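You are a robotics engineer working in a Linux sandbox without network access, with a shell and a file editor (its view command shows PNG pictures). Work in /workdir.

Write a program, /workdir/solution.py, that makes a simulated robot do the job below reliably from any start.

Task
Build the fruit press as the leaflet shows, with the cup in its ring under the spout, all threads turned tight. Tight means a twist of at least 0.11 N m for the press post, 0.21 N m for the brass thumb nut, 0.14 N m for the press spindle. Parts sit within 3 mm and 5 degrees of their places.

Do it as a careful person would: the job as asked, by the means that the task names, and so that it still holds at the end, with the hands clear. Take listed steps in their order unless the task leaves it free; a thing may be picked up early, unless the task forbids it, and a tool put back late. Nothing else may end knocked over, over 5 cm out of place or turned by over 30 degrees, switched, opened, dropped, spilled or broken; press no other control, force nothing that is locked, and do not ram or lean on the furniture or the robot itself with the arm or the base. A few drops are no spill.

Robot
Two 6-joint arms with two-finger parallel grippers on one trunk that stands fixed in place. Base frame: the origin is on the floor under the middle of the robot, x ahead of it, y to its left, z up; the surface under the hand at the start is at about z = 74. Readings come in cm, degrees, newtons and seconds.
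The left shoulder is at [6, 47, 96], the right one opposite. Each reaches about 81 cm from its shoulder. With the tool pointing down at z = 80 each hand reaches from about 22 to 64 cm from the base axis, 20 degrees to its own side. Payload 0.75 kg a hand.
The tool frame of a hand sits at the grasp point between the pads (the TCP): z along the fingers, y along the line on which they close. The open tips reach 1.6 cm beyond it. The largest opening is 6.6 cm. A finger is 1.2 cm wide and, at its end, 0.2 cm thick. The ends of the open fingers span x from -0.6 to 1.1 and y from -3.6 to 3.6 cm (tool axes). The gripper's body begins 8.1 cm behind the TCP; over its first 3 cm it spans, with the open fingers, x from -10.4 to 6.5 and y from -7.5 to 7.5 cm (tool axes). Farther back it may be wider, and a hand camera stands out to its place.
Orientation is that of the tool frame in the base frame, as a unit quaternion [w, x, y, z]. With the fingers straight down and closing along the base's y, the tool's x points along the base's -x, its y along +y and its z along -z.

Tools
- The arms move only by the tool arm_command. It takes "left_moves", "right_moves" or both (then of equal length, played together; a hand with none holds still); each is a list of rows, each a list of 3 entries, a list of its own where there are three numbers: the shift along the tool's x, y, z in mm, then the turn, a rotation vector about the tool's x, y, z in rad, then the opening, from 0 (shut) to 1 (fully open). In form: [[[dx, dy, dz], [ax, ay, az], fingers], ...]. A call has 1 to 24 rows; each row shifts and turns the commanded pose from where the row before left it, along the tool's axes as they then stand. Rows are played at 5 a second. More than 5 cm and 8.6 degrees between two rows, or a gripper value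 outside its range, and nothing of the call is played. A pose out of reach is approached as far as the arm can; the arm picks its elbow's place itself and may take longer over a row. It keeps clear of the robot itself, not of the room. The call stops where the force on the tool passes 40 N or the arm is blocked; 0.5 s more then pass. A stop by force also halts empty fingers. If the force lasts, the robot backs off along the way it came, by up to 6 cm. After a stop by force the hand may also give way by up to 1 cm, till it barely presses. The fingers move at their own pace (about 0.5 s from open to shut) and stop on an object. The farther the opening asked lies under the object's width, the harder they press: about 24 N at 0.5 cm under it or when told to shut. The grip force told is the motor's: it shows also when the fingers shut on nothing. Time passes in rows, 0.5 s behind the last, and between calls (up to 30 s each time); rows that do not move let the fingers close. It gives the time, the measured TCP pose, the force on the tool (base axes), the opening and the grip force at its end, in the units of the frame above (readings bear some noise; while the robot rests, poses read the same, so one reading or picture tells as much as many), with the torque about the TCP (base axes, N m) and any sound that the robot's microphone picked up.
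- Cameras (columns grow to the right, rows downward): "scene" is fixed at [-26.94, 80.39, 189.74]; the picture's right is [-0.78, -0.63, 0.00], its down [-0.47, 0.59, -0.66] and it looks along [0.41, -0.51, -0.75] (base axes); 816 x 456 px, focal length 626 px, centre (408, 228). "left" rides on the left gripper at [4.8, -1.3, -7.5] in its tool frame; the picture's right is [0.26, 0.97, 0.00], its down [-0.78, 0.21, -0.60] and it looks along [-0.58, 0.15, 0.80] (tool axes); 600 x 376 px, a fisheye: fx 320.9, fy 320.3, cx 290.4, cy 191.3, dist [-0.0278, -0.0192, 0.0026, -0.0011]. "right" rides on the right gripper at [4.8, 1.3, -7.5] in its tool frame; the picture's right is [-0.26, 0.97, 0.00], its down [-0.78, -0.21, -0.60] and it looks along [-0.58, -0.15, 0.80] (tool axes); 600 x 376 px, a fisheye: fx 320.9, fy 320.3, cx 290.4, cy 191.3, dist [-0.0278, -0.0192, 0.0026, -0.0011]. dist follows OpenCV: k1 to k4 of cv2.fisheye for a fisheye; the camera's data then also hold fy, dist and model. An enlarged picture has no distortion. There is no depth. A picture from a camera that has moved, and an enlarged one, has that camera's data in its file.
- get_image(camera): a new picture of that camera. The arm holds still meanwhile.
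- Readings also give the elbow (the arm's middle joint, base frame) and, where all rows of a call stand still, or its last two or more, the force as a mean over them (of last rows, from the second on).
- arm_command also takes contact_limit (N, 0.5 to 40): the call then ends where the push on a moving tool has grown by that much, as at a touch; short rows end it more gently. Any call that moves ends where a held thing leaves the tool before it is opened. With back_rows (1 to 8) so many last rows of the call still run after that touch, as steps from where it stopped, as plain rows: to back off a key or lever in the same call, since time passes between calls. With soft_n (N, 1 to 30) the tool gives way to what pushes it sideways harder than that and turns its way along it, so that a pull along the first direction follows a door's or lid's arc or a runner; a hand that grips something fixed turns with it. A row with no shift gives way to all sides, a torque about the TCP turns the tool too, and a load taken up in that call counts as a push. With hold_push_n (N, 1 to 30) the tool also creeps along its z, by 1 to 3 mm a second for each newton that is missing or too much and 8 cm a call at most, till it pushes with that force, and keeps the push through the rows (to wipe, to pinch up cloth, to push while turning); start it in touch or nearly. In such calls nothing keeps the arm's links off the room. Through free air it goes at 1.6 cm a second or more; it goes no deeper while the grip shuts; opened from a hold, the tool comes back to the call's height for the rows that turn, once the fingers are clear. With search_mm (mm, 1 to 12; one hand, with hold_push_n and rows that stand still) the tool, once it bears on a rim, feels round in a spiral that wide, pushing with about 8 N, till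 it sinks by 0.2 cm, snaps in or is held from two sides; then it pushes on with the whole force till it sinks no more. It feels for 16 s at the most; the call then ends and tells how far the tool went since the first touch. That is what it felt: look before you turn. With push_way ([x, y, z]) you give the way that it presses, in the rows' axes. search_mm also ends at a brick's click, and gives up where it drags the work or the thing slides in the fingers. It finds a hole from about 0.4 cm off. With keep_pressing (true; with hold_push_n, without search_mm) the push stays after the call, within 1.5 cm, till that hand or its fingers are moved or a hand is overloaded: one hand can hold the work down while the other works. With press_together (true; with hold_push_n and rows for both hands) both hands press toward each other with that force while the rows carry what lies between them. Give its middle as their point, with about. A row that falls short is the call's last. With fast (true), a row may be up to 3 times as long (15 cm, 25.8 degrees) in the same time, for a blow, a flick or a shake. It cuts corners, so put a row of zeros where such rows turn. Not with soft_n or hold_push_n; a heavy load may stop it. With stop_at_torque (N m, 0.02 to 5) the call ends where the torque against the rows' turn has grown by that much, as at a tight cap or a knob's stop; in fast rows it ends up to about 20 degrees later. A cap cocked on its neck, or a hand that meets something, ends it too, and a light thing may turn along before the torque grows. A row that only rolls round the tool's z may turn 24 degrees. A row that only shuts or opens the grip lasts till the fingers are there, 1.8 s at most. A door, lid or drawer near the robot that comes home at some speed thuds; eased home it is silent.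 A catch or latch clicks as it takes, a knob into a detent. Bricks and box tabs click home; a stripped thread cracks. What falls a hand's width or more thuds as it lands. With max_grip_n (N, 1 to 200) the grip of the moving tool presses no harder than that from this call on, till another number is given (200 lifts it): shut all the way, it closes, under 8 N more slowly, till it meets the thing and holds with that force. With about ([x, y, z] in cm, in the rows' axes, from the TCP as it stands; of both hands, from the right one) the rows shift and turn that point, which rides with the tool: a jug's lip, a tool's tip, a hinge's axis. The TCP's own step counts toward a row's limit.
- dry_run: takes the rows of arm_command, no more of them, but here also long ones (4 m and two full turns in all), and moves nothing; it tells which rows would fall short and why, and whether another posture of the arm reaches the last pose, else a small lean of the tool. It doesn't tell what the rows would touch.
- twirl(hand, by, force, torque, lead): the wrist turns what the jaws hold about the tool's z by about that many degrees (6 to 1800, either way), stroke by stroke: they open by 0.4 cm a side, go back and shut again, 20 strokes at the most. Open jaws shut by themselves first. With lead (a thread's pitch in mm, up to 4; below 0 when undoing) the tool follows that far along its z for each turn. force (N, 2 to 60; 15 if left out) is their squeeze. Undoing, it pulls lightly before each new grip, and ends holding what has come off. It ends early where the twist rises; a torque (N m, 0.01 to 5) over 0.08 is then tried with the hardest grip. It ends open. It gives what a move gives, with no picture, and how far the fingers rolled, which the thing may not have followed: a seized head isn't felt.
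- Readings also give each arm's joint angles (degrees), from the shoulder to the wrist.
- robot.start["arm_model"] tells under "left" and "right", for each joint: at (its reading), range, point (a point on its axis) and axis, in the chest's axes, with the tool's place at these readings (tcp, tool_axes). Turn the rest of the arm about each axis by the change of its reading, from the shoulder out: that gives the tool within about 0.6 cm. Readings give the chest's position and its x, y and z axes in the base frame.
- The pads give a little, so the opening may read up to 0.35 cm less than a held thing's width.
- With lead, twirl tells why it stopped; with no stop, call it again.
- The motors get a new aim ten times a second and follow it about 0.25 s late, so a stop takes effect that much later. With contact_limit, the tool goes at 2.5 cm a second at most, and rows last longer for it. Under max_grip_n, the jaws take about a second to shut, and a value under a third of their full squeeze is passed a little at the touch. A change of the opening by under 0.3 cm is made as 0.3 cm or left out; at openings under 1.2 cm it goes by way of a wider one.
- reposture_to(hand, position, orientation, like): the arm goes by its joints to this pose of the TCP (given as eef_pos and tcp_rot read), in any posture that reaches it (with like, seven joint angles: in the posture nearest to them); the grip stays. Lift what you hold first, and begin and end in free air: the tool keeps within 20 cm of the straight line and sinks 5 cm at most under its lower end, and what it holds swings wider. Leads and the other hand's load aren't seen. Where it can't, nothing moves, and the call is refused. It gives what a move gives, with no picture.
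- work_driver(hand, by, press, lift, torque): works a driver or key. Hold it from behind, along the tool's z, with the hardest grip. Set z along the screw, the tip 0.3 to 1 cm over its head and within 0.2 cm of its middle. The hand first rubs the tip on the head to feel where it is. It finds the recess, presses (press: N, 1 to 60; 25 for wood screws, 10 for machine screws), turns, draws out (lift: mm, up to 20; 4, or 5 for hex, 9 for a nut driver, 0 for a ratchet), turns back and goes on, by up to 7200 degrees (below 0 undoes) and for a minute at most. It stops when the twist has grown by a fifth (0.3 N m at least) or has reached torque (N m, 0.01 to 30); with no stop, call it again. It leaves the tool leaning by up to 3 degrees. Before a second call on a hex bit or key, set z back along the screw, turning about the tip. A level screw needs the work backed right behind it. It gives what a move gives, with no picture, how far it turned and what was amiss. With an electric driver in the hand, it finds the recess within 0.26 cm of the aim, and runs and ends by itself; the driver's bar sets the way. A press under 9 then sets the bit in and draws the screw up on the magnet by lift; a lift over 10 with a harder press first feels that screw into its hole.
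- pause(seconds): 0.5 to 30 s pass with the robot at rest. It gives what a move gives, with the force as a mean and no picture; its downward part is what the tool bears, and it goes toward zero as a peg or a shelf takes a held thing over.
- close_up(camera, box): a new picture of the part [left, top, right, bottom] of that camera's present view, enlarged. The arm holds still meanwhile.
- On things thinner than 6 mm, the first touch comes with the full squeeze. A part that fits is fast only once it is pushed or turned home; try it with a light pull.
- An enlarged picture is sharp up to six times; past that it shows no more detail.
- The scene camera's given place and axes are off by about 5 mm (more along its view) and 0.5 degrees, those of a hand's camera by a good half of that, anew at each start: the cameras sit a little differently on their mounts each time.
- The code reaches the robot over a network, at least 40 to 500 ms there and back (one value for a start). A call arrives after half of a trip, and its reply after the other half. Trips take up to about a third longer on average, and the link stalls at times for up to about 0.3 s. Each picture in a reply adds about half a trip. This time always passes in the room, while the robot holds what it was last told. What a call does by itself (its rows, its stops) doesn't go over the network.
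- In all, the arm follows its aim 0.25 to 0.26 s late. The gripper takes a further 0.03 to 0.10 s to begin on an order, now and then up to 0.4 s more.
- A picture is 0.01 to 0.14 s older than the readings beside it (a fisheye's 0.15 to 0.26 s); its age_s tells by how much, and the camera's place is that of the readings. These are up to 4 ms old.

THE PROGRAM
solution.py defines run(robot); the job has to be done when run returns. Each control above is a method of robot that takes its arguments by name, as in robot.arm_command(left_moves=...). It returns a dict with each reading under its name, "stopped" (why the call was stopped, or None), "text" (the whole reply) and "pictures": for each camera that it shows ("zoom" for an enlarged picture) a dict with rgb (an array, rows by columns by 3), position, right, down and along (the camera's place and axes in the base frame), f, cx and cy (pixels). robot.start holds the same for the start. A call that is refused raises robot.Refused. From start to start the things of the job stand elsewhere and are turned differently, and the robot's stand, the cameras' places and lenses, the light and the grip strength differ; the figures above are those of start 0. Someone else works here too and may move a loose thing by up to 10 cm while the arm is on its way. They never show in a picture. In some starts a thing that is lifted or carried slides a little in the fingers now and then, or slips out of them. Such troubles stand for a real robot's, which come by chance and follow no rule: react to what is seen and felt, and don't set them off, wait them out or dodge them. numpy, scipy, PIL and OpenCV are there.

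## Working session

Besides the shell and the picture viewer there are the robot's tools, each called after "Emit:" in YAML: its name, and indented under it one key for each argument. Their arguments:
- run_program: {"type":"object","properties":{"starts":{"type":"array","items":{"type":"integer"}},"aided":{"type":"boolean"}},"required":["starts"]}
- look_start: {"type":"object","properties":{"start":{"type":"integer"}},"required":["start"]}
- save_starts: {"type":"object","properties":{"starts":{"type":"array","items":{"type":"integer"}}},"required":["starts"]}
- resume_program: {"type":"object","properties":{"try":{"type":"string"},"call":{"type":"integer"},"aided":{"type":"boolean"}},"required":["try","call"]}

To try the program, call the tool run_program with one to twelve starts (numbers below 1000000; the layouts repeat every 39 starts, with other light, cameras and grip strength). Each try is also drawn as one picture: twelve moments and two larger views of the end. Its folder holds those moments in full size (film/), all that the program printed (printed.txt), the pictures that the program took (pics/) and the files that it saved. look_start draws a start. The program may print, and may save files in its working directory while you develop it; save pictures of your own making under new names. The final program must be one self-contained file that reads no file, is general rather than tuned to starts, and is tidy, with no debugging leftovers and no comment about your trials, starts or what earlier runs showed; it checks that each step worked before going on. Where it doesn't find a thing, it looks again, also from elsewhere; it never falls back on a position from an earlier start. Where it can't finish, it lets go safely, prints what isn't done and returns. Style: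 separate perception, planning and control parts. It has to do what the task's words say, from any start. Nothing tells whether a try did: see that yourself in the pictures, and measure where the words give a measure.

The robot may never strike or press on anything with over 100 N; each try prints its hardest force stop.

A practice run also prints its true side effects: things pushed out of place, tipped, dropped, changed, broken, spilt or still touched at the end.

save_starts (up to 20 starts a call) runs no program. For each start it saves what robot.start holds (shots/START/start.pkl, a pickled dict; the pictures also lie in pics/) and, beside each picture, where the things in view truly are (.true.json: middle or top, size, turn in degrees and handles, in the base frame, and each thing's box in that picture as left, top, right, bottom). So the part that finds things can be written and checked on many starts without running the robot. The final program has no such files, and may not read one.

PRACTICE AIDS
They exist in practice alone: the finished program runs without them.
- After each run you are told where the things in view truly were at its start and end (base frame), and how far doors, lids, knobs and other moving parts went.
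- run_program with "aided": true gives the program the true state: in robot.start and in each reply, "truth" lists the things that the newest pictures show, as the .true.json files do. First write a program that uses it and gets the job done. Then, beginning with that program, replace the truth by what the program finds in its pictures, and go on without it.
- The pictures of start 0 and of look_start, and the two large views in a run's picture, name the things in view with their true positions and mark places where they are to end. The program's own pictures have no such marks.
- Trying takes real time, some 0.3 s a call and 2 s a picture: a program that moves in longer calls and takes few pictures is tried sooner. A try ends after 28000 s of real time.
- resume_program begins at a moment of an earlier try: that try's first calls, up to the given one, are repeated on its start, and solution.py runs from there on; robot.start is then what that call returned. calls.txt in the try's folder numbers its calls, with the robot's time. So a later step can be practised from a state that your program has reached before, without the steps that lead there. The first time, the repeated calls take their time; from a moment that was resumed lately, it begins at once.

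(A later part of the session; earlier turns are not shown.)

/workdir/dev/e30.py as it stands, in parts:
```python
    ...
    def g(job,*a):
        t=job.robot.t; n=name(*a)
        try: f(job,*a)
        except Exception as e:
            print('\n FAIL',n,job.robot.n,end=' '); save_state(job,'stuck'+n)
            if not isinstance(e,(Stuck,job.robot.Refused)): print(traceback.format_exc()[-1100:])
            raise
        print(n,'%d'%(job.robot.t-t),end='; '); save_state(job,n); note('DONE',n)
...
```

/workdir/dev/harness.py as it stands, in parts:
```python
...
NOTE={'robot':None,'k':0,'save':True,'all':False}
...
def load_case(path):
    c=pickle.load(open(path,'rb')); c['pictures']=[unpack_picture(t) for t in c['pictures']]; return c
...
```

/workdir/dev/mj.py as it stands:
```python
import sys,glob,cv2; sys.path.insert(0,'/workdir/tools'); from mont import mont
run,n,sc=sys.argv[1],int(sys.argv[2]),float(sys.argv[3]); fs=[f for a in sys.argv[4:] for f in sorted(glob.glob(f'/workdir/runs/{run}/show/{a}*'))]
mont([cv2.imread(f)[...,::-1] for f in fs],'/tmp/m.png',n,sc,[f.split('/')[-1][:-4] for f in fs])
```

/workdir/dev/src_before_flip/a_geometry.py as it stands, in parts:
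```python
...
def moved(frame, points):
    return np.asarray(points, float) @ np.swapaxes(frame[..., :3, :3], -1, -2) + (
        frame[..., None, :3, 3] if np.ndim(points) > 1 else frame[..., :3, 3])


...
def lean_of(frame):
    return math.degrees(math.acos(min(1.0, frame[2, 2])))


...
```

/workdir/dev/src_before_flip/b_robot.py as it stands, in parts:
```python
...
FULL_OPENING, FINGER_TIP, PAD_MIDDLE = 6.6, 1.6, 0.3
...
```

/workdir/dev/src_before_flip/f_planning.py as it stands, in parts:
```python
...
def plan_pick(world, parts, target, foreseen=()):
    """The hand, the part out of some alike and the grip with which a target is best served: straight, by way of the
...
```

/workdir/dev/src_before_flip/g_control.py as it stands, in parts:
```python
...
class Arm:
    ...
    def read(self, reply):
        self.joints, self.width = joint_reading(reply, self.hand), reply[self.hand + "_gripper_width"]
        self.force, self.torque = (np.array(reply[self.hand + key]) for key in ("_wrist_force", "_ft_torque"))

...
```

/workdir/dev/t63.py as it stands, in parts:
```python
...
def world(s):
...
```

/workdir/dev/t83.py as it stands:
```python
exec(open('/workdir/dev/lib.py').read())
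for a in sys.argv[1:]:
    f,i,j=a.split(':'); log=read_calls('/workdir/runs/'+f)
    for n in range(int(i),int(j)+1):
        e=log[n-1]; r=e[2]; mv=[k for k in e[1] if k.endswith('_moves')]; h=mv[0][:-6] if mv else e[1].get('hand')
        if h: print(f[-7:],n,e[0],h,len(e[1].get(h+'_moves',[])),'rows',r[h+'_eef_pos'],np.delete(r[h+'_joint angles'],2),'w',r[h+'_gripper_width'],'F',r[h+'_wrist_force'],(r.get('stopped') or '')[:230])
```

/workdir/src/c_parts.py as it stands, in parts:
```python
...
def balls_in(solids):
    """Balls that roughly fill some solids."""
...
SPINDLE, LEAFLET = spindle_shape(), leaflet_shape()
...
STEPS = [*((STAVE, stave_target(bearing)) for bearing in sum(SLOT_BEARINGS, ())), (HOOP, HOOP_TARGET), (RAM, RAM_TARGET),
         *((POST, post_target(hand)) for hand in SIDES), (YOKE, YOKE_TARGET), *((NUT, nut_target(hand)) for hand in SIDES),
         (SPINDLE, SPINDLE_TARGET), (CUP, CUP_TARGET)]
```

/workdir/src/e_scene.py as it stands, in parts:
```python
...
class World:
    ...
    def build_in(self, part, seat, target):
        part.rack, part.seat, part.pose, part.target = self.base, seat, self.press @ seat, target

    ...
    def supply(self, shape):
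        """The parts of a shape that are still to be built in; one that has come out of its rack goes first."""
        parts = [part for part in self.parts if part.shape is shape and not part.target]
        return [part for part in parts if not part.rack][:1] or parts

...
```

View /tmp/m1.png

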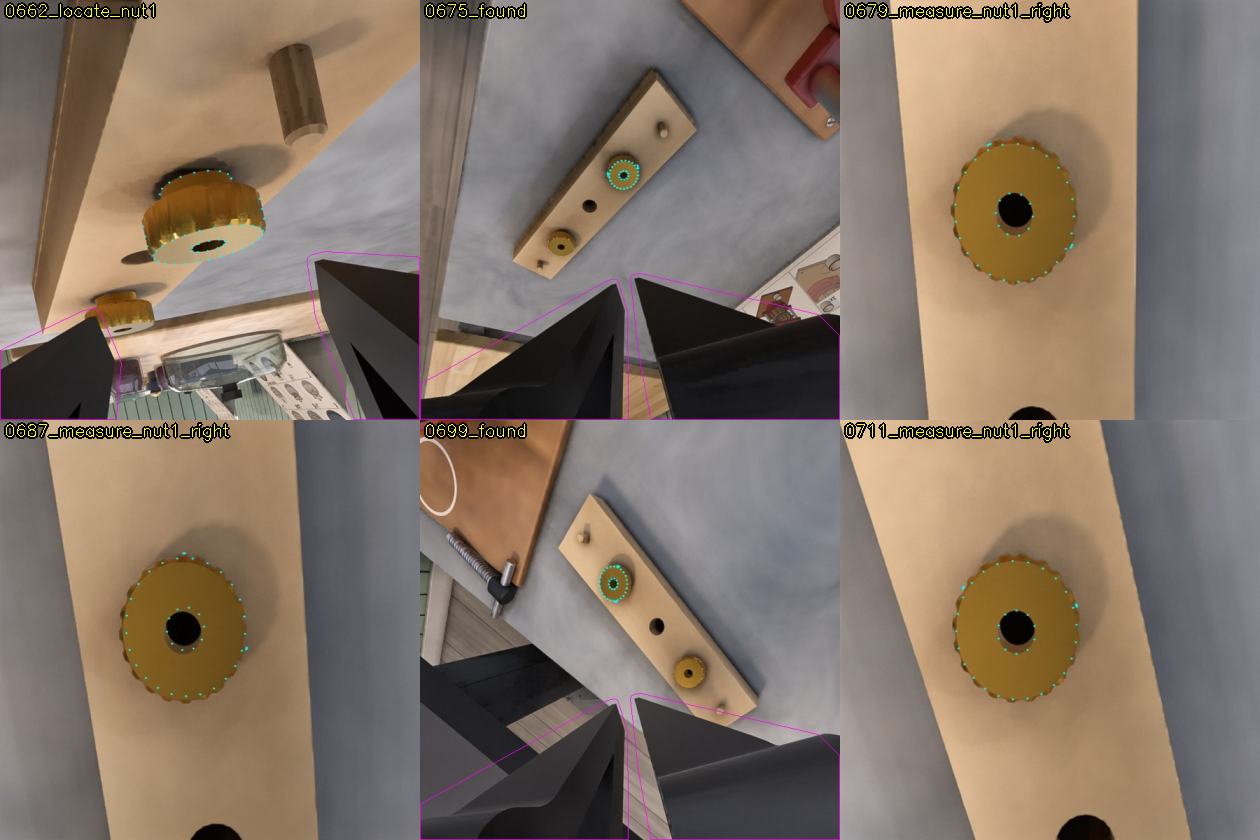

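View /tmp/m.png

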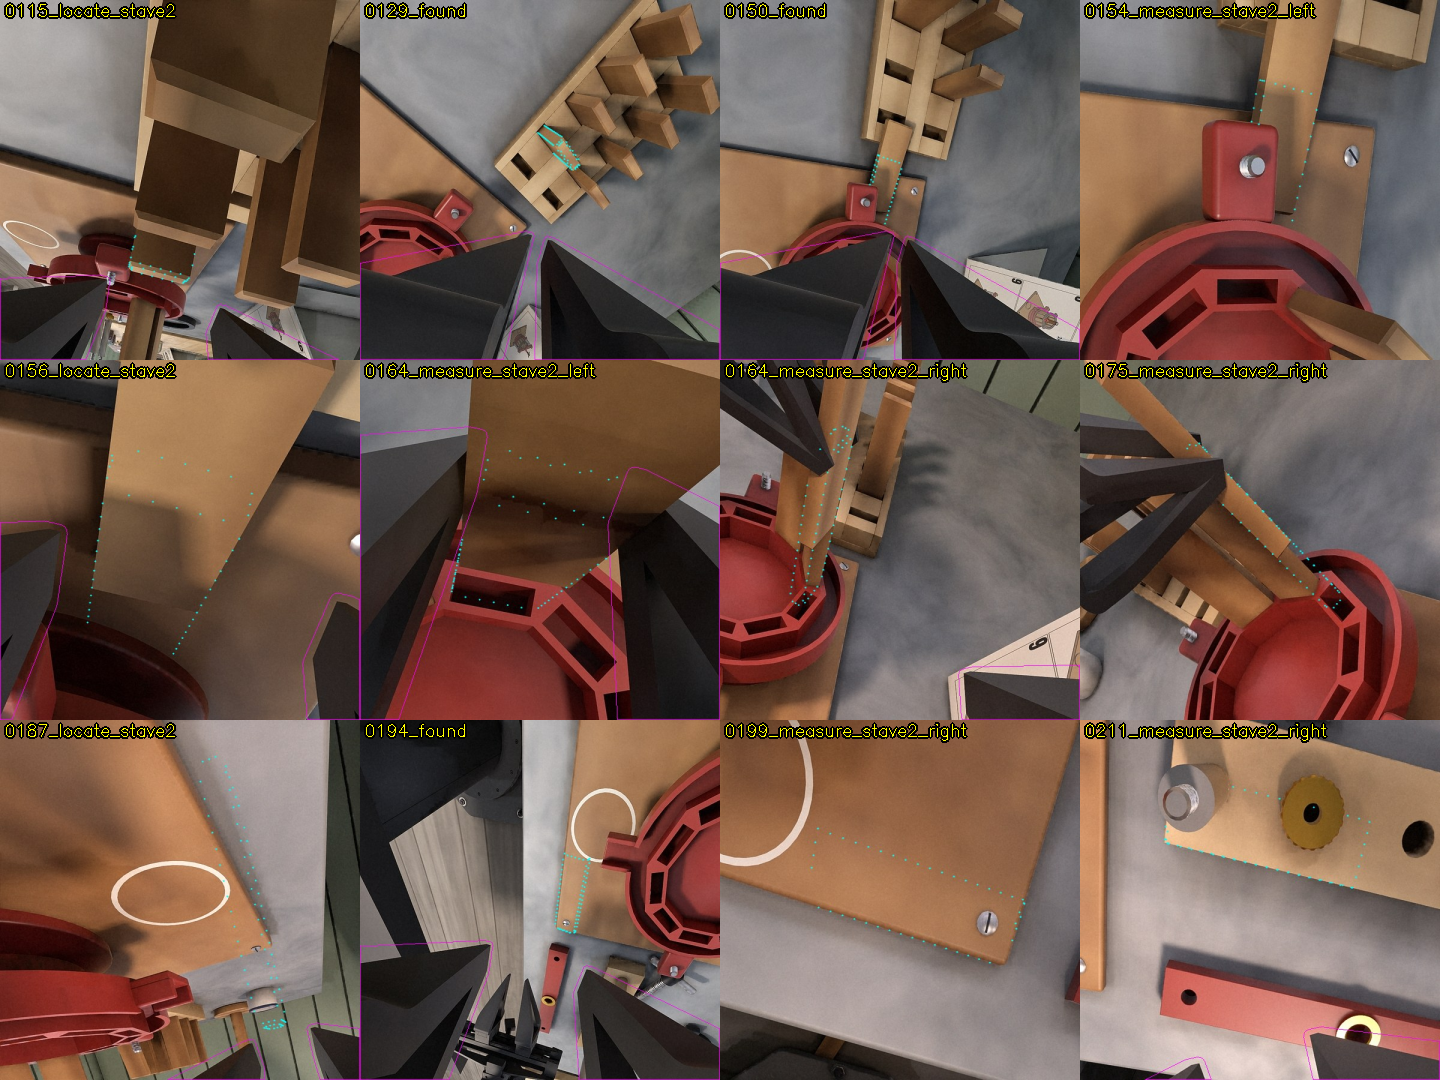

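```bash
cd /workdir && export OMP_NUM_THREADS=1; sed -n '/^\[175\]/,$p' runs/045_start209/notes.txt | cut -c1-150 | head -30; sed -n 196,226p src/c_parts.py; cat > dev/t123.py <<'EOF'
import glob,re,collections
C=collections.defaultdict(lambda:[0,0]); per=[]
for f in sorted(glob.glob('/workdir/runs/0*/notes.txt')):
    r=int(f.split('/')[-2][:3])
    if r<38 or r in (39,44): continue
    key=None; n=0; picks=0
    for l in open(f):
        m=re.match(r'\[(\d+)\] pick (\w+).* width=([\d.]+) at=\[(.*)\] tilt=([\d.]+)',l)
        if m: key=(m[2],m[3],round(float(m[4].split()[2])*2)/2,round(float(m[5])/10)*10); C[key][0]+=1; n0=int(m[1]); picks+=1
        if 'left the fingers' in l and key: C[key][1]+=1; n+=1; per.append((f.split('/')[-2],key,int(l[1:l.index(']')])-n0))
for k in sorted(C): 
    if C[k][0]>8 or C[k][1]: print(k,C[k])
for p in per: print(p)
EOF
python dev/t123.py
```

```text
[175] anchor right support=0.83 seen=326 err=[ 0.02  0.02 -0.01 -0.01 -0.06  0.06]
[175] measure stave 2 left support=0.45 seen=124 err=[-0.13  0.17 -0.11  1.42  0.33  0.36]
[175] measure stave 2 right support=0.45 seen=124 err=[-0.13  0.17 -0.11  1.42  0.33  0.36]
[175] seat stave at -18 degrees cost=1.49 seat=1
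[175] set down stave 2 at=[-18.  -4.   0.]
[181] pick stave 2 right cost=3.54 gap=0.55 width=1.00 at=[ 0.   -0.32  8.62] tilt=65.00
[187] locate stave 2 support=0.26 colour=1 seen=78 err=[ 0.98 -0.31 -0.01  0.07  0.31 -1.19]
[187] trouble the stave 2 has to be found again: it is no longer where it was 
[194] search stave 2 supports=[0.05 0.18 0.28 0.57 0.14]
[194] found at=[41.82  1.67 75.38] yaw=-16.56 lean=86.73
[199] measure stave 2 right support=0.45 seen=91 err=[ 0.68 -0.22  0.7   0.72  3.26  3.49]
[199] measure stave 2 right support=0.45 seen=91 err=[ 0.68 -0.22  0.7   0.72  3.26  3.49]
[199] measure stave 2 right support=0.46 seen=91 err=[-0.03  0.01 -0.04  0.18  0.39  0.59]
[199] measure stave 2 right support=0.46 seen=91 err=[-0.03  0.01 -0.04  0.18  0.39  0.59]
[199] trouble no hand can grip the stave 2 
[203] measure stave 2 right support=0.39 seen=100 err=[-0.15  0.09 -0.07 -0.27 -0.46  3.45]
[203] measure stave 2 right support=0.39 seen=100 err=[-0.15  0.09 -0.07 -0.27 -0.46  3.45]
[203] trouble the stave 2 has to be found again: it no longer lies where it did 
[207] search stave 2 supports=[0.31 0.33 0.4  0.7  0.68]
[207] found at=[ 49.2  -21.5   78.02] yaw=-162.16 lean=100.92
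[211] measure stave 2 right support=0.67 seen=111 err=[  0.18  -1.29  -0.5   -5.59  -5.16 -15.46]
[211] measure stave 2 right support=0.67 seen=111 err=[  0.18  -1.29  -0.5   -5.59  -5.16 -15.46]
[211] measure stave 2 right support=0.68 seen=112 err=[ 0.07  0.   -0.06  0.01 -1.75 -0.14]
[211] measure stave 2 right support=0.68 seen=112 err=[ 0.07  0.   -0.06  0.01 -1.75 -0.14]

def stave_shape():
    shape, (x, y) = Shape(0.6, 180, weight=0.25), STAVE_HALF
    shape.solids.append(block(both(x), both(y), (0.1, STAVE_LENGTH - 0.1)))
    for z in (0.15, STAVE_LENGTH - 0.15):
        shape.loop(rectangle(both(x), both(y)), z)
    shape.loop(rectangle(both(x - 0.15), both(y - 0.15)), STAVE_LENGTH, key=True)
    for corner in rectangle(both(x), both(y)):
        shape.line((*corner, 0.15), (*corner, STAVE_LENGTH - 0.15))
    shape.lying = shape.joined([])
    shape.rests = [shift(-4.9, 0, half) @ turn("y", 90) @ turn("z", roll) for half, roll in ((x, 0), (y, 90))]
    shape.lying.spots += [("wood", np.array([0, aside, z])) for aside in both(0.6) for z in (1, 4.9, 8.8)]
    shape.paint("wood", [(0, 0)], STAVE_LENGTH)
    for aside in (-0.5, 0, 0.5):
        shape.grip(2 * x, (0, aside, STAVE_LENGTH - 1.1), [90], TOP_TILTS, 0.8, abs(aside) / 2)
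    shape.grip(2 * y, (0, 0, STAVE_LENGTH - 1.0), [0], TOP_TILTS, 0.7, 0.5)
    shape.grip(2 * y, (0, 0, STAVE_LENGTH - 0.45), [0], TOP_TILTS, 0.3, 1.0)
    shape.grip(2 * y, (0, 0, STAVE_LENGTH - 3.0), [0], ALL_TILTS, 0.3, 1.5)
    shape.grip(2 * x, (0, 0, STAVE_LENGTH - 3.0), [90], ALL_TILTS, 0.8, 1.0)
    upside_down = shift(z=STAVE_LENGTH) @ turn("x", 180)
    shape.symmetries = np.concatenate([shape.symmetries, upside_down @ shape.symmetries])
    return shape


def stave_rack_shape():
    shape = Shape(0.7, 180)
    shape.box(both(10.76), both(5.3), (0, 2.58), key=True)
    shape.paint("wood", [(x, y) for x in (-10, -6.3, -2.1, 2.1, 6.3, 10) for y in (-4.5, 0, 4.5)], 2.58)
    return shape


('cup', '5.45', 2.5, 10) [43, 1]
('hoop', '1.53', 1.5, 10) [13, 1]
('hoop', '1.53', 1.5, 20) [22, 1]
('hoop', '1.53', 1.5, 30) [13, 1]
('hoop', '1.53', 1.5, 40) [15, 0]
('nut', '3.00', 1.0, 0) [24, 1]
('nut', '3.00', 1.0, 10) [24, 0]
('nut', '3.00', 1.0, 20) [17, 0]
('nut', '3.00', 1.0, 30) [18, 0]
('nut', '3.00', 1.0, 40) [28, 1]
('nut', '3.00', 1.0, 50) [18, 1]
('nut', '3.00', 1.0, 60) [11, 1]
('post', '1.80', 10.5, 10) [23, 1]
('post', '1.80', 10.5, 20) [24, 0]
('post', '1.80', 10.5, 30) [24, 0]
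('post', '1.80', 10.5, 40) [42, 1]
('post', '1.80', 10.5, 50) [17, 0]
('ram', '2.90', 10.0, 0) [10, 0]
('ram', '2.90', 10.0, 10) [12, 0]
('ram', '2.90', 10.0, 20) [20, 0]
('ram', '2.90', 10.0, 30) [23, 1]
('ram', '2.90', 10.0, 40) [10, 1]
('spindle', '1.40', 5.5, 10) [22, 0]
('spindle', '1.40', 5.5, 20) [10, 0]
('stave', '1.00', 8.5, 0) [197, 0]
('stave', '1.00', 8.5, 10) [169, 0]
('stave', '1.00', 8.5, 20) [101, 0]
('stave', '1.00', 8.5, 30) [68, 0]
('stave', '1.00', 8.5, 40) [64, 0]
('stave', '1.00', 8.5, 50) [15, 0]
('stave', '1.00', 8.5, 60) [14, 0]
('stave', '2.90', 9.5, 10) [19, 0]
('stave', '2.90', 9.5, 20) [13, 0]
('stave', '2.90', 9.5, 30) [30, 0]
('stave', '2.90', 9.5, 40) [18, 0]
('stave', '2.90', 9.5, 50) [2, 2]
('yoke', '3.00', 1.0, 0) [20, 0]
('yoke', '3.00', 1.0, 30) [9, 0]
('yoke', '3.00', 1.0, 40) [31, 2]
('yoke', '3.00', 1.0, 50) [7, 1]
('038_start58', ('hoop', '1.53', 1.5, 10), 10)
('038_start58', ('ram', '2.90', 10.0, 40), 6)
('040_start6', ('nut', '3.00', 1.0, 40), 8)
('041_start2', ('hoop', '1.53', 1.5, 20), 9)
('041_start23', ('post', '1.80', 10.5, 10), 8)
('041_start23', ('nut', '3.00', 1.0, 60), 7)
('043_start156', ('yoke', '3.00', 1.0, 40), 14)
('043_start180', ('ram', '2.90', 10.0, 30), 7)
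('043_start182', ('cup', '5.45', 2.5, 10), 9)
('043_start192', ('post', '1.80', 10.5, 40), 10)
('045_start200', ('yoke', '3.00', 1.0, 40), 10)
('045_start204', ('nut', '3.00', 1.0, 50), 7)
('045_start209', ('stave', '2.90', 9.5, 50), 7)
('045_start209', ('stave', '2.90', 9.5, 50), 8)
('045_start226', ('hoop', '1.53', 1.5, 30), 7)
('045_start226', ('nut', '3.00', 1.0, 0), 7)
('045_start233', ('yoke', '3.00', 1.0, 50), 9)
```

```bash
cd /workdir && export OMP_NUM_THREADS=1 OPENBLAS_NUM_THREADS=1; python dev/t83.py 045_start209:117:122 045_start209:137:142 045_start209:176:182| cut -c1-220; sed -n 40,60p dev/t63.py; cat > dev/t124.py <<'EOF'
exec(open('/workdir/dev/t63.py').read().split("if __name__")[0])
for s in map(int,sys.argv[1:]):
    W=world(s); r=[]
    for shape,target in STEPS[:10]:
        pk=plan_pick(W,W.supply(shape),target); g=pk.grip; T=g.tool
        tilt=math.degrees(math.acos(-T[2,2])); z=moved(T,(PAD_MIDDLE,0,1))[2]
        r.append('%s%.1f:%s%s%.0f'%(pk.hand[0],pk.cost,'w' if g.width>2 else 'n','S' if z>9.3 else 'L' if z<8 else '',tilt))
        if not np.isfinite(pk.cost): break
        W.build_in(pk.part,target.home,target)
    print(s,*r,flush=True)
EOF
(python dev/t124.py 11 14 17 19 22 > /tmp/a.txt &  python dev/t124.py 24 31 38 5 21 > /tmp/b.txt; wait; cat /tmp/a.txt /tmp/b.txt)
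```

```text
tart209 117 arm_command left 4 rows [59.81, 28.98, 84.83] [   2.7   53.8   58.5   52.1   78.5 -109.7] w 3.98 F [-1.7, 0.4, 1.5] 
tart209 118 arm_command left 5 rows [59.97, 28.88, 85.28] [   2.8   53.    59.3   52.3   77.4 -110.2] w 3.98 F [0.0, 0.2, 0.6] 
tart209 119 arm_command left 1 rows [60.0, 28.87, 85.19] [   2.8   53.1   59.2   52.3   77.4 -110.2] w 2.8 F [-2.2, 0.6, 2.1] 
tart209 120 arm_command left 6 rows [60.05, 28.78, 87.91] [   2.8   51.    58.    52.1   79.7 -107.8] w 0.0 F [0.7, 0.2, -1.3] stopped in row 6 (left hand): the held thing left the tool; the commanded pose is now the mea
tart209 121 reposture_to left 0 rows [60.05, 28.79, 87.93] [   2.8   51.    58.    52.1   79.7 -107.7] w 0.0 F [-1.8, -0.3, -0.9] 
tart209 122 arm_command left 1 rows [60.05, 28.78, 87.94] [   2.8   51.    58.    52.1   79.7 -107.7] w 0.0 F [0.6, -0.9, -0.3] 
tart209 137 arm_command left 4 rows [59.93, 29.1, 85.26] [   2.7   53.8   57.4   51.4   79.3 -110. ] w 4.0 F [0.4, 0.8, 1.7] 
tart209 138 arm_command left 1 rows [59.82, 29.04, 85.13] [   2.7   54.1   57.4   51.5   79.6 -110. ] w 2.8 F [-4.3, 0.1, 2.4] 
tart209 139 arm_command left 6 rows [59.76, 28.87, 87.93] [   2.9   51.7   56.6   51.3   81.6 -107.6] w 2.8 F [1.7, -0.9, -3.2] 
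tart209 140 arm_command right 11 rows [63.97, -18.84, 97.45] [10.1 61.4 25.6 62.  83.1 72.2] w 6.61 F [-7.2, -0.9, -0.3] 
tart209 141 arm_command left 16 rows [62.35, 22.85, 91.56] [ 11.6  48.2  51.   40.6  71.  -80. ] w 0.0 F [-2.5, 1.0, -0.7] stopped in row 6 (left hand): the held thing left the tool; the commanded pose is now the measure
tart209 142 reposture_to left 0 rows [62.23, 22.83, 91.58] [ 11.6  48.2  50.9  40.6  71.5 -79.8] w 0.0 F [-4.5, 0.8, -1.0] 
tart209 176 arm_command left 15 rows [37.56, 1.45, 86.89] [ 70.7  38.8  83.7 -61.   57.5 -76.5] w 2.8 F [-0.2, -0.6, 0.7] 
tart209 177 arm_command left 7 rows [37.53, 1.45, 83.66] [ 70.7  42.4  84.  -63.1  55.7 -72.4] w 2.8 F [-0.7, 0.0, 1.2] 
tart209 178 arm_command left 1 rows [37.57, 1.52, 83.69] [ 70.7  42.4  84.  -63.2  55.9 -72.4] w 2.8 F [-0.3, 0.7, -1.2] 
tart209 179 arm_command left 1 rows [37.59, 1.53, 83.72] [ 70.7  42.4  84.  -63.2  56.  -72.4] w 3.5 F [0.6, -0.2, 0.9] 
tart209 180 arm_command left 5 rows [36.14, 1.64, 84.87] [ 72.3  40.3  85.4 -62.3  57.7 -72.4] w 3.5 F [1.3, -3.5, -2.1] 
tart209 181 arm_command left 5 rows [33.8, 1.66, 86.61] [ 75.1  37.4  87.2 -61.   60.4 -72.3] w 3.5 F [1.4, -4.2, -1.7] 
tart209 182 arm_command left 17 rows [42.34, 23.54, 103.22] [ 47.4  10.   88.7 -33.6  79.5 -39.8] w 3.5 F [3.0, -3.4, 0.6] 
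    for k,(shape,target) in enumerate(STEPS):
        t1=time.process_time(); x=step(W,shape,target); worst=max(worst,time.process_time()-t1)
        if len(x)>2 or x[1]>'3': r.append(f"{target.name.replace('stave at ','s').replace(' degrees','')}:{x}")
        part=W.seated(target)
        if not part: W.build_in(W.supply(shape)[0],target.home,target); part=W.seated(target)
        if target.thread:
            ends=[W.press@target.seats[0],W.press@target.home]
            if target.thread.hold:
                sw=[x for x in [plan_sweep(c,W.obstacles([part]),ends,target.thread.hold) for c in DRAWN.values()] if x]
                if not sw: r.append(target.name+':NOSWEEP')
                elif np.ptp(max(sw).bearings)<90: r.append(target.name+':span%d'%np.ptp(max(sw).bearings))
            else:
                cr=[x for x in [plan_crank(c,W.obstacles([part]),ends[0][:3,3],ends[1][:3,3]) for c in DRAWN.values()] if x]
                r.append('crank:'+('%s%d'%(max(cr).hand[0],max(cr).tilt) if cr else 'NONE'))
    print(s,B[s][:2,3].round(0),'%ds/%d'%(time.process_time()-t0,worst),' '.join(r),flush=True)
11 l0.3:n25 l1.5:n45 l3.6:wS45 l3.5:n10 l1.2:n60 l0.3:n30 l0.1:n20 l0.3:n30 l1.5:n40 l0.6:n20
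14 l0.3:n30 l1.8:n45 l3.8:wS50 l3.4:n10 l1.5:n60 l0.4:n30 l0.2:n25 l0.4:n30 l2.3:n45 l0.7:n25
17 l0.1:n20 l1.1:n40 l3.3:wS35 l3.3:wS35 l0.6:n40 l0.1:n20 l0.0:n10 l0.0:n10 l0.1:n10 l0.1:n15
19 l0.4:n35 l2.2:n50 l3.3:n10 l3.3:n10 l3.3:n10 l0.7:n45 l0.4:n30 l0.7:n40 l2.8:wS25 l1.0:n35
22 l0.8:n45 l5.4:n25 l3.6:n25 l3.5:n25 l3.5:n25 l1.2:n60 l1.4:n40 l3.8:n25 l3.9:n15 l5.3:n15
24 l0.1:n20 l1.1:n35 l3.3:wS35 l3.3:wS35 l0.6:n40 l0.1:n20 l0.0:n10 l0.0:n10 l0.0:n10 l0.1:n10
31 l0.2:n25 l1.1:n40 l3.4:wS40 l3.4:wS40 l0.7:n45 l0.2:n25 l0.1:n15 l0.1:n20 l0.3:n15 l0.1:n15
38 l0.1:n15 l0.9:n30 l3.1:wS30 l3.1:wS30 l0.3:n25 l0.1:n15 l0.0:n5 l0.0:n0 l0.0:n0 l0.0:n5
5 l0.2:n25 l1.9:n45 l3.4:n10 l3.3:n10 l3.3:n10 l0.4:n30 l0.2:n25 l0.2:n25 l2.6:wS15 l0.6:n20
21 l0.1:n15 l0.8:n30 l3.3:wS35 l3.3:wS35 l0.6:n40 l0.1:n20 l0.0:n10 l0.0:n10 l0.0:n10 l0.0:n10
```

```bash
cd /workdir && export OMP_NUM_THREADS=1 OPENBLAS_NUM_THREADS=1; cat > dev/t125.py <<'EOF'
import glob,re,numpy as np
# for each inspect after strokes of a post: height, twist of last stepped stroke, and what followed
rows=[]
for f in sorted(glob.glob('/workdir/runs/0*/notes.txt')):
    r=int(f.split('/')[-2][:3])
    if r<41 or r in (44,): continue
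    last=None; total=0; seq=[]
    for l in open(f):
        if re.match(r'\[\d+\] sweep',l): total=0; seq=[]; last=None
        m=re.match(r'\[\d+\] stroke turned=([-\d.]+) .*twist=\[(.*?)\]',l)
        if m: tw=[float(x) for x in m[2].split()]; last=tw; total+=float(m[1])
        m=re.match(r'\[\d+\] placed post \d off=.* at=\[(.*?)\]',l)
        if m and last is not None: seq.append((float(m[1].split()[2]),max(last) if len(last)>1 else None,total))
        if re.match(r'\[\d+\] (DONE \w+post|trouble)',l) and seq: rows.append((f.split('/')[-2],seq,'DONE' in l)); seq=[]; last=None
fin=np.array([(s[-1][0],s[-1][1]) for _,s,d in rows if d]); print(len(fin),'final z',np.percentile(fin[:,0],[0,5,25,50,75,95,100]),'twist',np.percentile(fin[:,1],[0,5,25,50,75,95,100]))
for n,s,d in rows:
    if not d or sum(x[1] is not None for x in s)>1 or s[-1][1]<0.2: print(n,d,s)
pre=np.array([s[0][0] for _,s,d in rows]); print('after long strokes',np.percentile(pre,[0,5,25,50,75,95,100]))
EOF
python dev/t125.py; cat > dev/t126.py <<'EOF'
exec(open('/workdir/dev/lib.py').read())
NOTE['save']=False
b=balls_in(SPINDLE.solids); out=[]
for d in sorted(glob.glob('runs/04[135]*')):
    for f in sorted(glob.glob(d+'/cases/*placed_spindle.pkl')):
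        c=load_case(f)
        if c['out'] is not None and lean_of(c['out'])>45: out.append((moved(c['out'],b[:,:3])[:,2]-b[:,3]).min()-74); break
print(np.sort(out).round(2))
EOF
python dev/t126.py; sed -n '/^class Zoom/,/^class Calib/p' src/d_vision.py; sed -n 49,61p src/c_parts.py; sed -n 126,142p src/c_parts.py
```

```text
90 final z [6.88 6.96 6.97 6.98 6.99 7.01 7.03] twist [0.17   0.19   0.24   0.27   0.2975 0.35   0.39  ]
041_start0 True [(7.05, None, 1200.0), (6.97, 0.19, 1585.0)]
041_start25 True [(7.08, None, 1200.0), (6.99, 0.18, 1725.0)]
042_start123 True [(7.07, None, 1200.0), (6.68, 0.25, 1655.0), (7.0, 0.25, 1655.0)]
042_start134 True [(7.05, None, 1200.0), (6.96, 0.19, 1620.0)]
042_start143 True [(7.06, None, 1185.0), (6.97, 0.19, 1640.0)]
042_start152 True [(6.99, None, 1200.0), (6.93, 0.08, 1410.0), (6.97, 0.31, 1550.0)]
043_start162 True [(7.08, None, 1190.0), (7.0, 0.19, 1715.0)]
043_start162 True [(6.91, None, 1200.0), (6.79, 0.05, 1340.0), (7.01, 0.17, 1480.0)]
045_start206 False [(7.24, None, 1175.0), (7.15, None, 1680.0), (7.12, 0.29, 1785.0), (7.12, 0.3, 1995.0)]
045_start206 False [(7.15, 0.29, 280.0), (7.17, None, 530.0), (7.12, 0.3, 845.0), (7.15, 0.27, 1090.0)]
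045_start206 False [(7.07, None, 255.0), (7.15, 0.29, 360.0), (7.14, 0.29, 605.0), (7.12, 0.27, 780.0)]
045_start206 False [(7.13, 0.34, 140.0), (7.16, 0.32, 315.0), (7.05, 0.28, 455.0), (7.07, 0.31, 875.0)]
045_start206 False [(7.16, 0.33, 280.0), (7.14, None, 555.0), (7.07, 0.28, 835.0), (7.06, 0.28, 1080.0)]
045_start221 True [(7.05, None, 1190.0), (6.96, 0.19, 1610.0)]
after long strokes [6.91  7.05  7.06  7.07  7.09  7.123 7.24 ]
[-1.84 -0.73 -0.59 -0.48 -0.44 -0.38 -0.38 -0.33 -0.32 -0.31 -0.3  -0.28 -0.28 -0.27 -0.26 -0.24 -0.14 -0.11 -0.11 -0.11 -0.06 -0.06 -0.05 -0.05  0.03  0.09  0.16]
class Zoom:
    """Chooses the box of a hand's camera whose enlargement, the square round its corners, holds a given field."""

    def __init__(self, lens):
        height, width = lens["rgb"].shape[:2]
        columns = [span for span in itertools.combinations(range(0, width + 1, 20), 2) if span[1] - span[0] >= 80]
        rows = [span for span in itertools.combinations(range(0, height + 1, 25), 2) if span[1] - span[0] >= 50]
        self.boxes = np.array([(left, top, right, bottom) for left, right in columns for top, bottom in rows])
        slopes = fisheye_slopes(lens, self.boxes[:, [[0, 1], [2, 1], [0, 3], [2, 3]]])
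        self.middles, self.halves = (slopes.min(1) + slopes.max(1)) / 2, np.ptp(slopes, axis=1).max(1) / 2

    def box_for(self, points, margin):
        slopes = (points[:, :2] / points[:, 2:].clip(0.3)).clip(-2, 2)
        needed = np.maximum(self.middles - slopes.min(0), slopes.max(0) - self.middles).max(1) + margin
        return self.boxes[(self.halves + 8 * (needed - self.halves).clip(0)).argmin()].tolist()


Sighting = namedtuple("Sighting", "hand joints press whitening")


class Calibration:
class Shape:
    """What a part is like: points on its edges, round sides, spots of colour, the solids that fill it and its grips.

    An edge's sign tells that it is brighter on its left (1) or right (-1); a key edge is level and easy to see.
    Rests are the ways in which a slender part may lie, overturns those in which a squat one lies only after a fall."""

    def __init__(self, spacing, period=360, weight=0.0, least_support=0.45, telltale=None):
        self.spacing, self.period, self.weight = spacing, period, weight
        self.least_support, self.telltale = least_support, telltale
        self.edges, self.rounds, self.spots, self.solids, self.grips = np.zeros((0, 8)), [], [], [], []
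        self.symmetries, self.leans = turn("z", np.arange(0, 360, period or 10)), []
        self.lying, self.rests, self.overturns, self.stance = self, [], [], np.eye(4)


    def corners(self):
        return np.vstack([corners_of(solid) for solid in self.solids])

    def keys(self):
        """Points and directions of the key edges; where none are named, of the level ones that show from above."""
        if self.edges[:, 7].any():
            return self.edges[self.edges[:, 7] > 0]
        points, ways, _ = self.outline(300 * UP)
        return np.c_[points, ways][(np.abs(ways[:, 2]) < 0.4) & ~Solids(self.solids).hide(300 * UP, points)]

    @property
    def middle(self):
        return (self.corners.min(0) + self.corners.max(0)) / 2
```

```bash
cd /workdir && grep -n -B5 "placed post" runs/045_start206/notes.txt | sed -n 7,32p | cut -c1-150; n=$(grep "placed post" runs/045_start206/notes.txt | sed -n 4p | sed 's/\[\([0-9]*\)\].*/\1/'); python dev/mj.py 045_start206 4 0.65 0$((n-1))_ 0${n}_; sed -n 306,318p src/c_parts.py
```

```text
--
369-[425] side view merit=-17.79 stay=False sight=[-26.9  -11.75  13.23] across=0.34
370-[427] anchor left support=0.68 seen=89 err=[ 0.05  0.06 -0.21  0.25  0.07  0.17]
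371-[428] anchor right support=0.73 seen=239 err=[-0.   -0.04  0.02  0.05  0.13 -0.09]
372-[428] measure post 1 left support=0.79 seen=140 err=[-0.   -0.    0.18 -0.08 -0.22  0.  ]
373-[428] measure post 1 right support=0.79 seen=140 err=[-0.   -0.    0.18 -0.08 -0.22  0.  ]
374:[428] placed post 1 off=[-0.   -0.    0.18 -0.08 -0.22  0.  ] at=[-0.   10.8   7.24] yaw=0.00
--
379-[450] side view merit=-0.39 stay=True sight=[-26.98 -11.46  13.11] across=0.36
380-[451] anchor left support=0.73 seen=70 err=[ 0.01  0.07 -0.2   0.27  0.15  0.09]
381-[452] anchor right support=0.73 seen=279 err=[-0.01  0.   -0.01 -0.01  0.07  0.  ]
382-[452] measure post 1 left support=0.73 seen=146 err=[ 0.   -0.01  0.09 -0.07 -0.3   0.  ]
383-[452] measure post 1 right support=0.73 seen=146 err=[ 0.   -0.01  0.09 -0.07 -0.3   0.  ]
384:[452] placed post 1 off=[ 0.   -0.01  0.09 -0.07 -0.3   0.  ] at=[ 0.   10.79  7.15] yaw=0.00
--
388-[472] side view merit=-2.16 stay=True sight=[-26.98 -11.44  13.01] across=0.34
389-[473] anchor left support=0.71 seen=60 err=[ 0.01  0.03 -0.16  0.27  0.03  0.07]
390-[474] anchor right support=0.74 seen=279 err=[0.01 0.04 0.01 0.02 0.06 0.01]
391-[474] measure post 1 left support=0.73 seen=145 err=[ 0.   -0.01 -0.01 -0.14 -0.23  0.  ]
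392-[474] measure post 1 right support=0.73 seen=145 err=[ 0.   -0.01 -0.01 -0.14 -0.23  0.  ]
393:[474] placed post 1 off=[ 0.   -0.01 -0.01 -0.14 -0.23  0.  ] at=[ 0.   10.79  7.12] yaw=0.00
--
400-[503] side view merit=-2.16 stay=True sight=[-26.98 -11.43  13.06] across=0.34
401-[504] anchor left support=0.69 seen=55 err=[ 0.01  0.04 -0.14  0.29  0.04  0.02]
402-[505] anchor right support=0.74 seen=280 err=[ 0.01  0.03  0.01  0.01  0.06 -0.01]
403-[505] measure post 1 left support=0.75 seen=144 err=[-0.01 -0.01  0.07 -0.07 -0.28  0.  ]
def post_shape():
    shape = Shape(0.5, 0, weight=0.9)
    shape.rod(0.9, (0, POST_SHOULDER))
    shape.side(0.38, (POST_SHOULDER, POST_LENGTH - 0.1))
    shape.circle(0.3, POST_LENGTH)
    shape.lying, shape.rests = shape.joined([]), [shift(-6.5, 0, 0.9) @ turn("y", 90)]
    shape.lying.spots += [("metal", z * UP) for z in (1, 4, 7, 10)]
    shape.paint("plain", polygon(0.5, 3), POST_SHOULDER)
    shape.grip(1.8, (0, 0, 10.3), [0], ALL_TILTS, 0.6)
    shape.grip(1.8, (0, 0, 6.0), [0], ALL_TILTS, 0.6, 0.3)
    return shape
```

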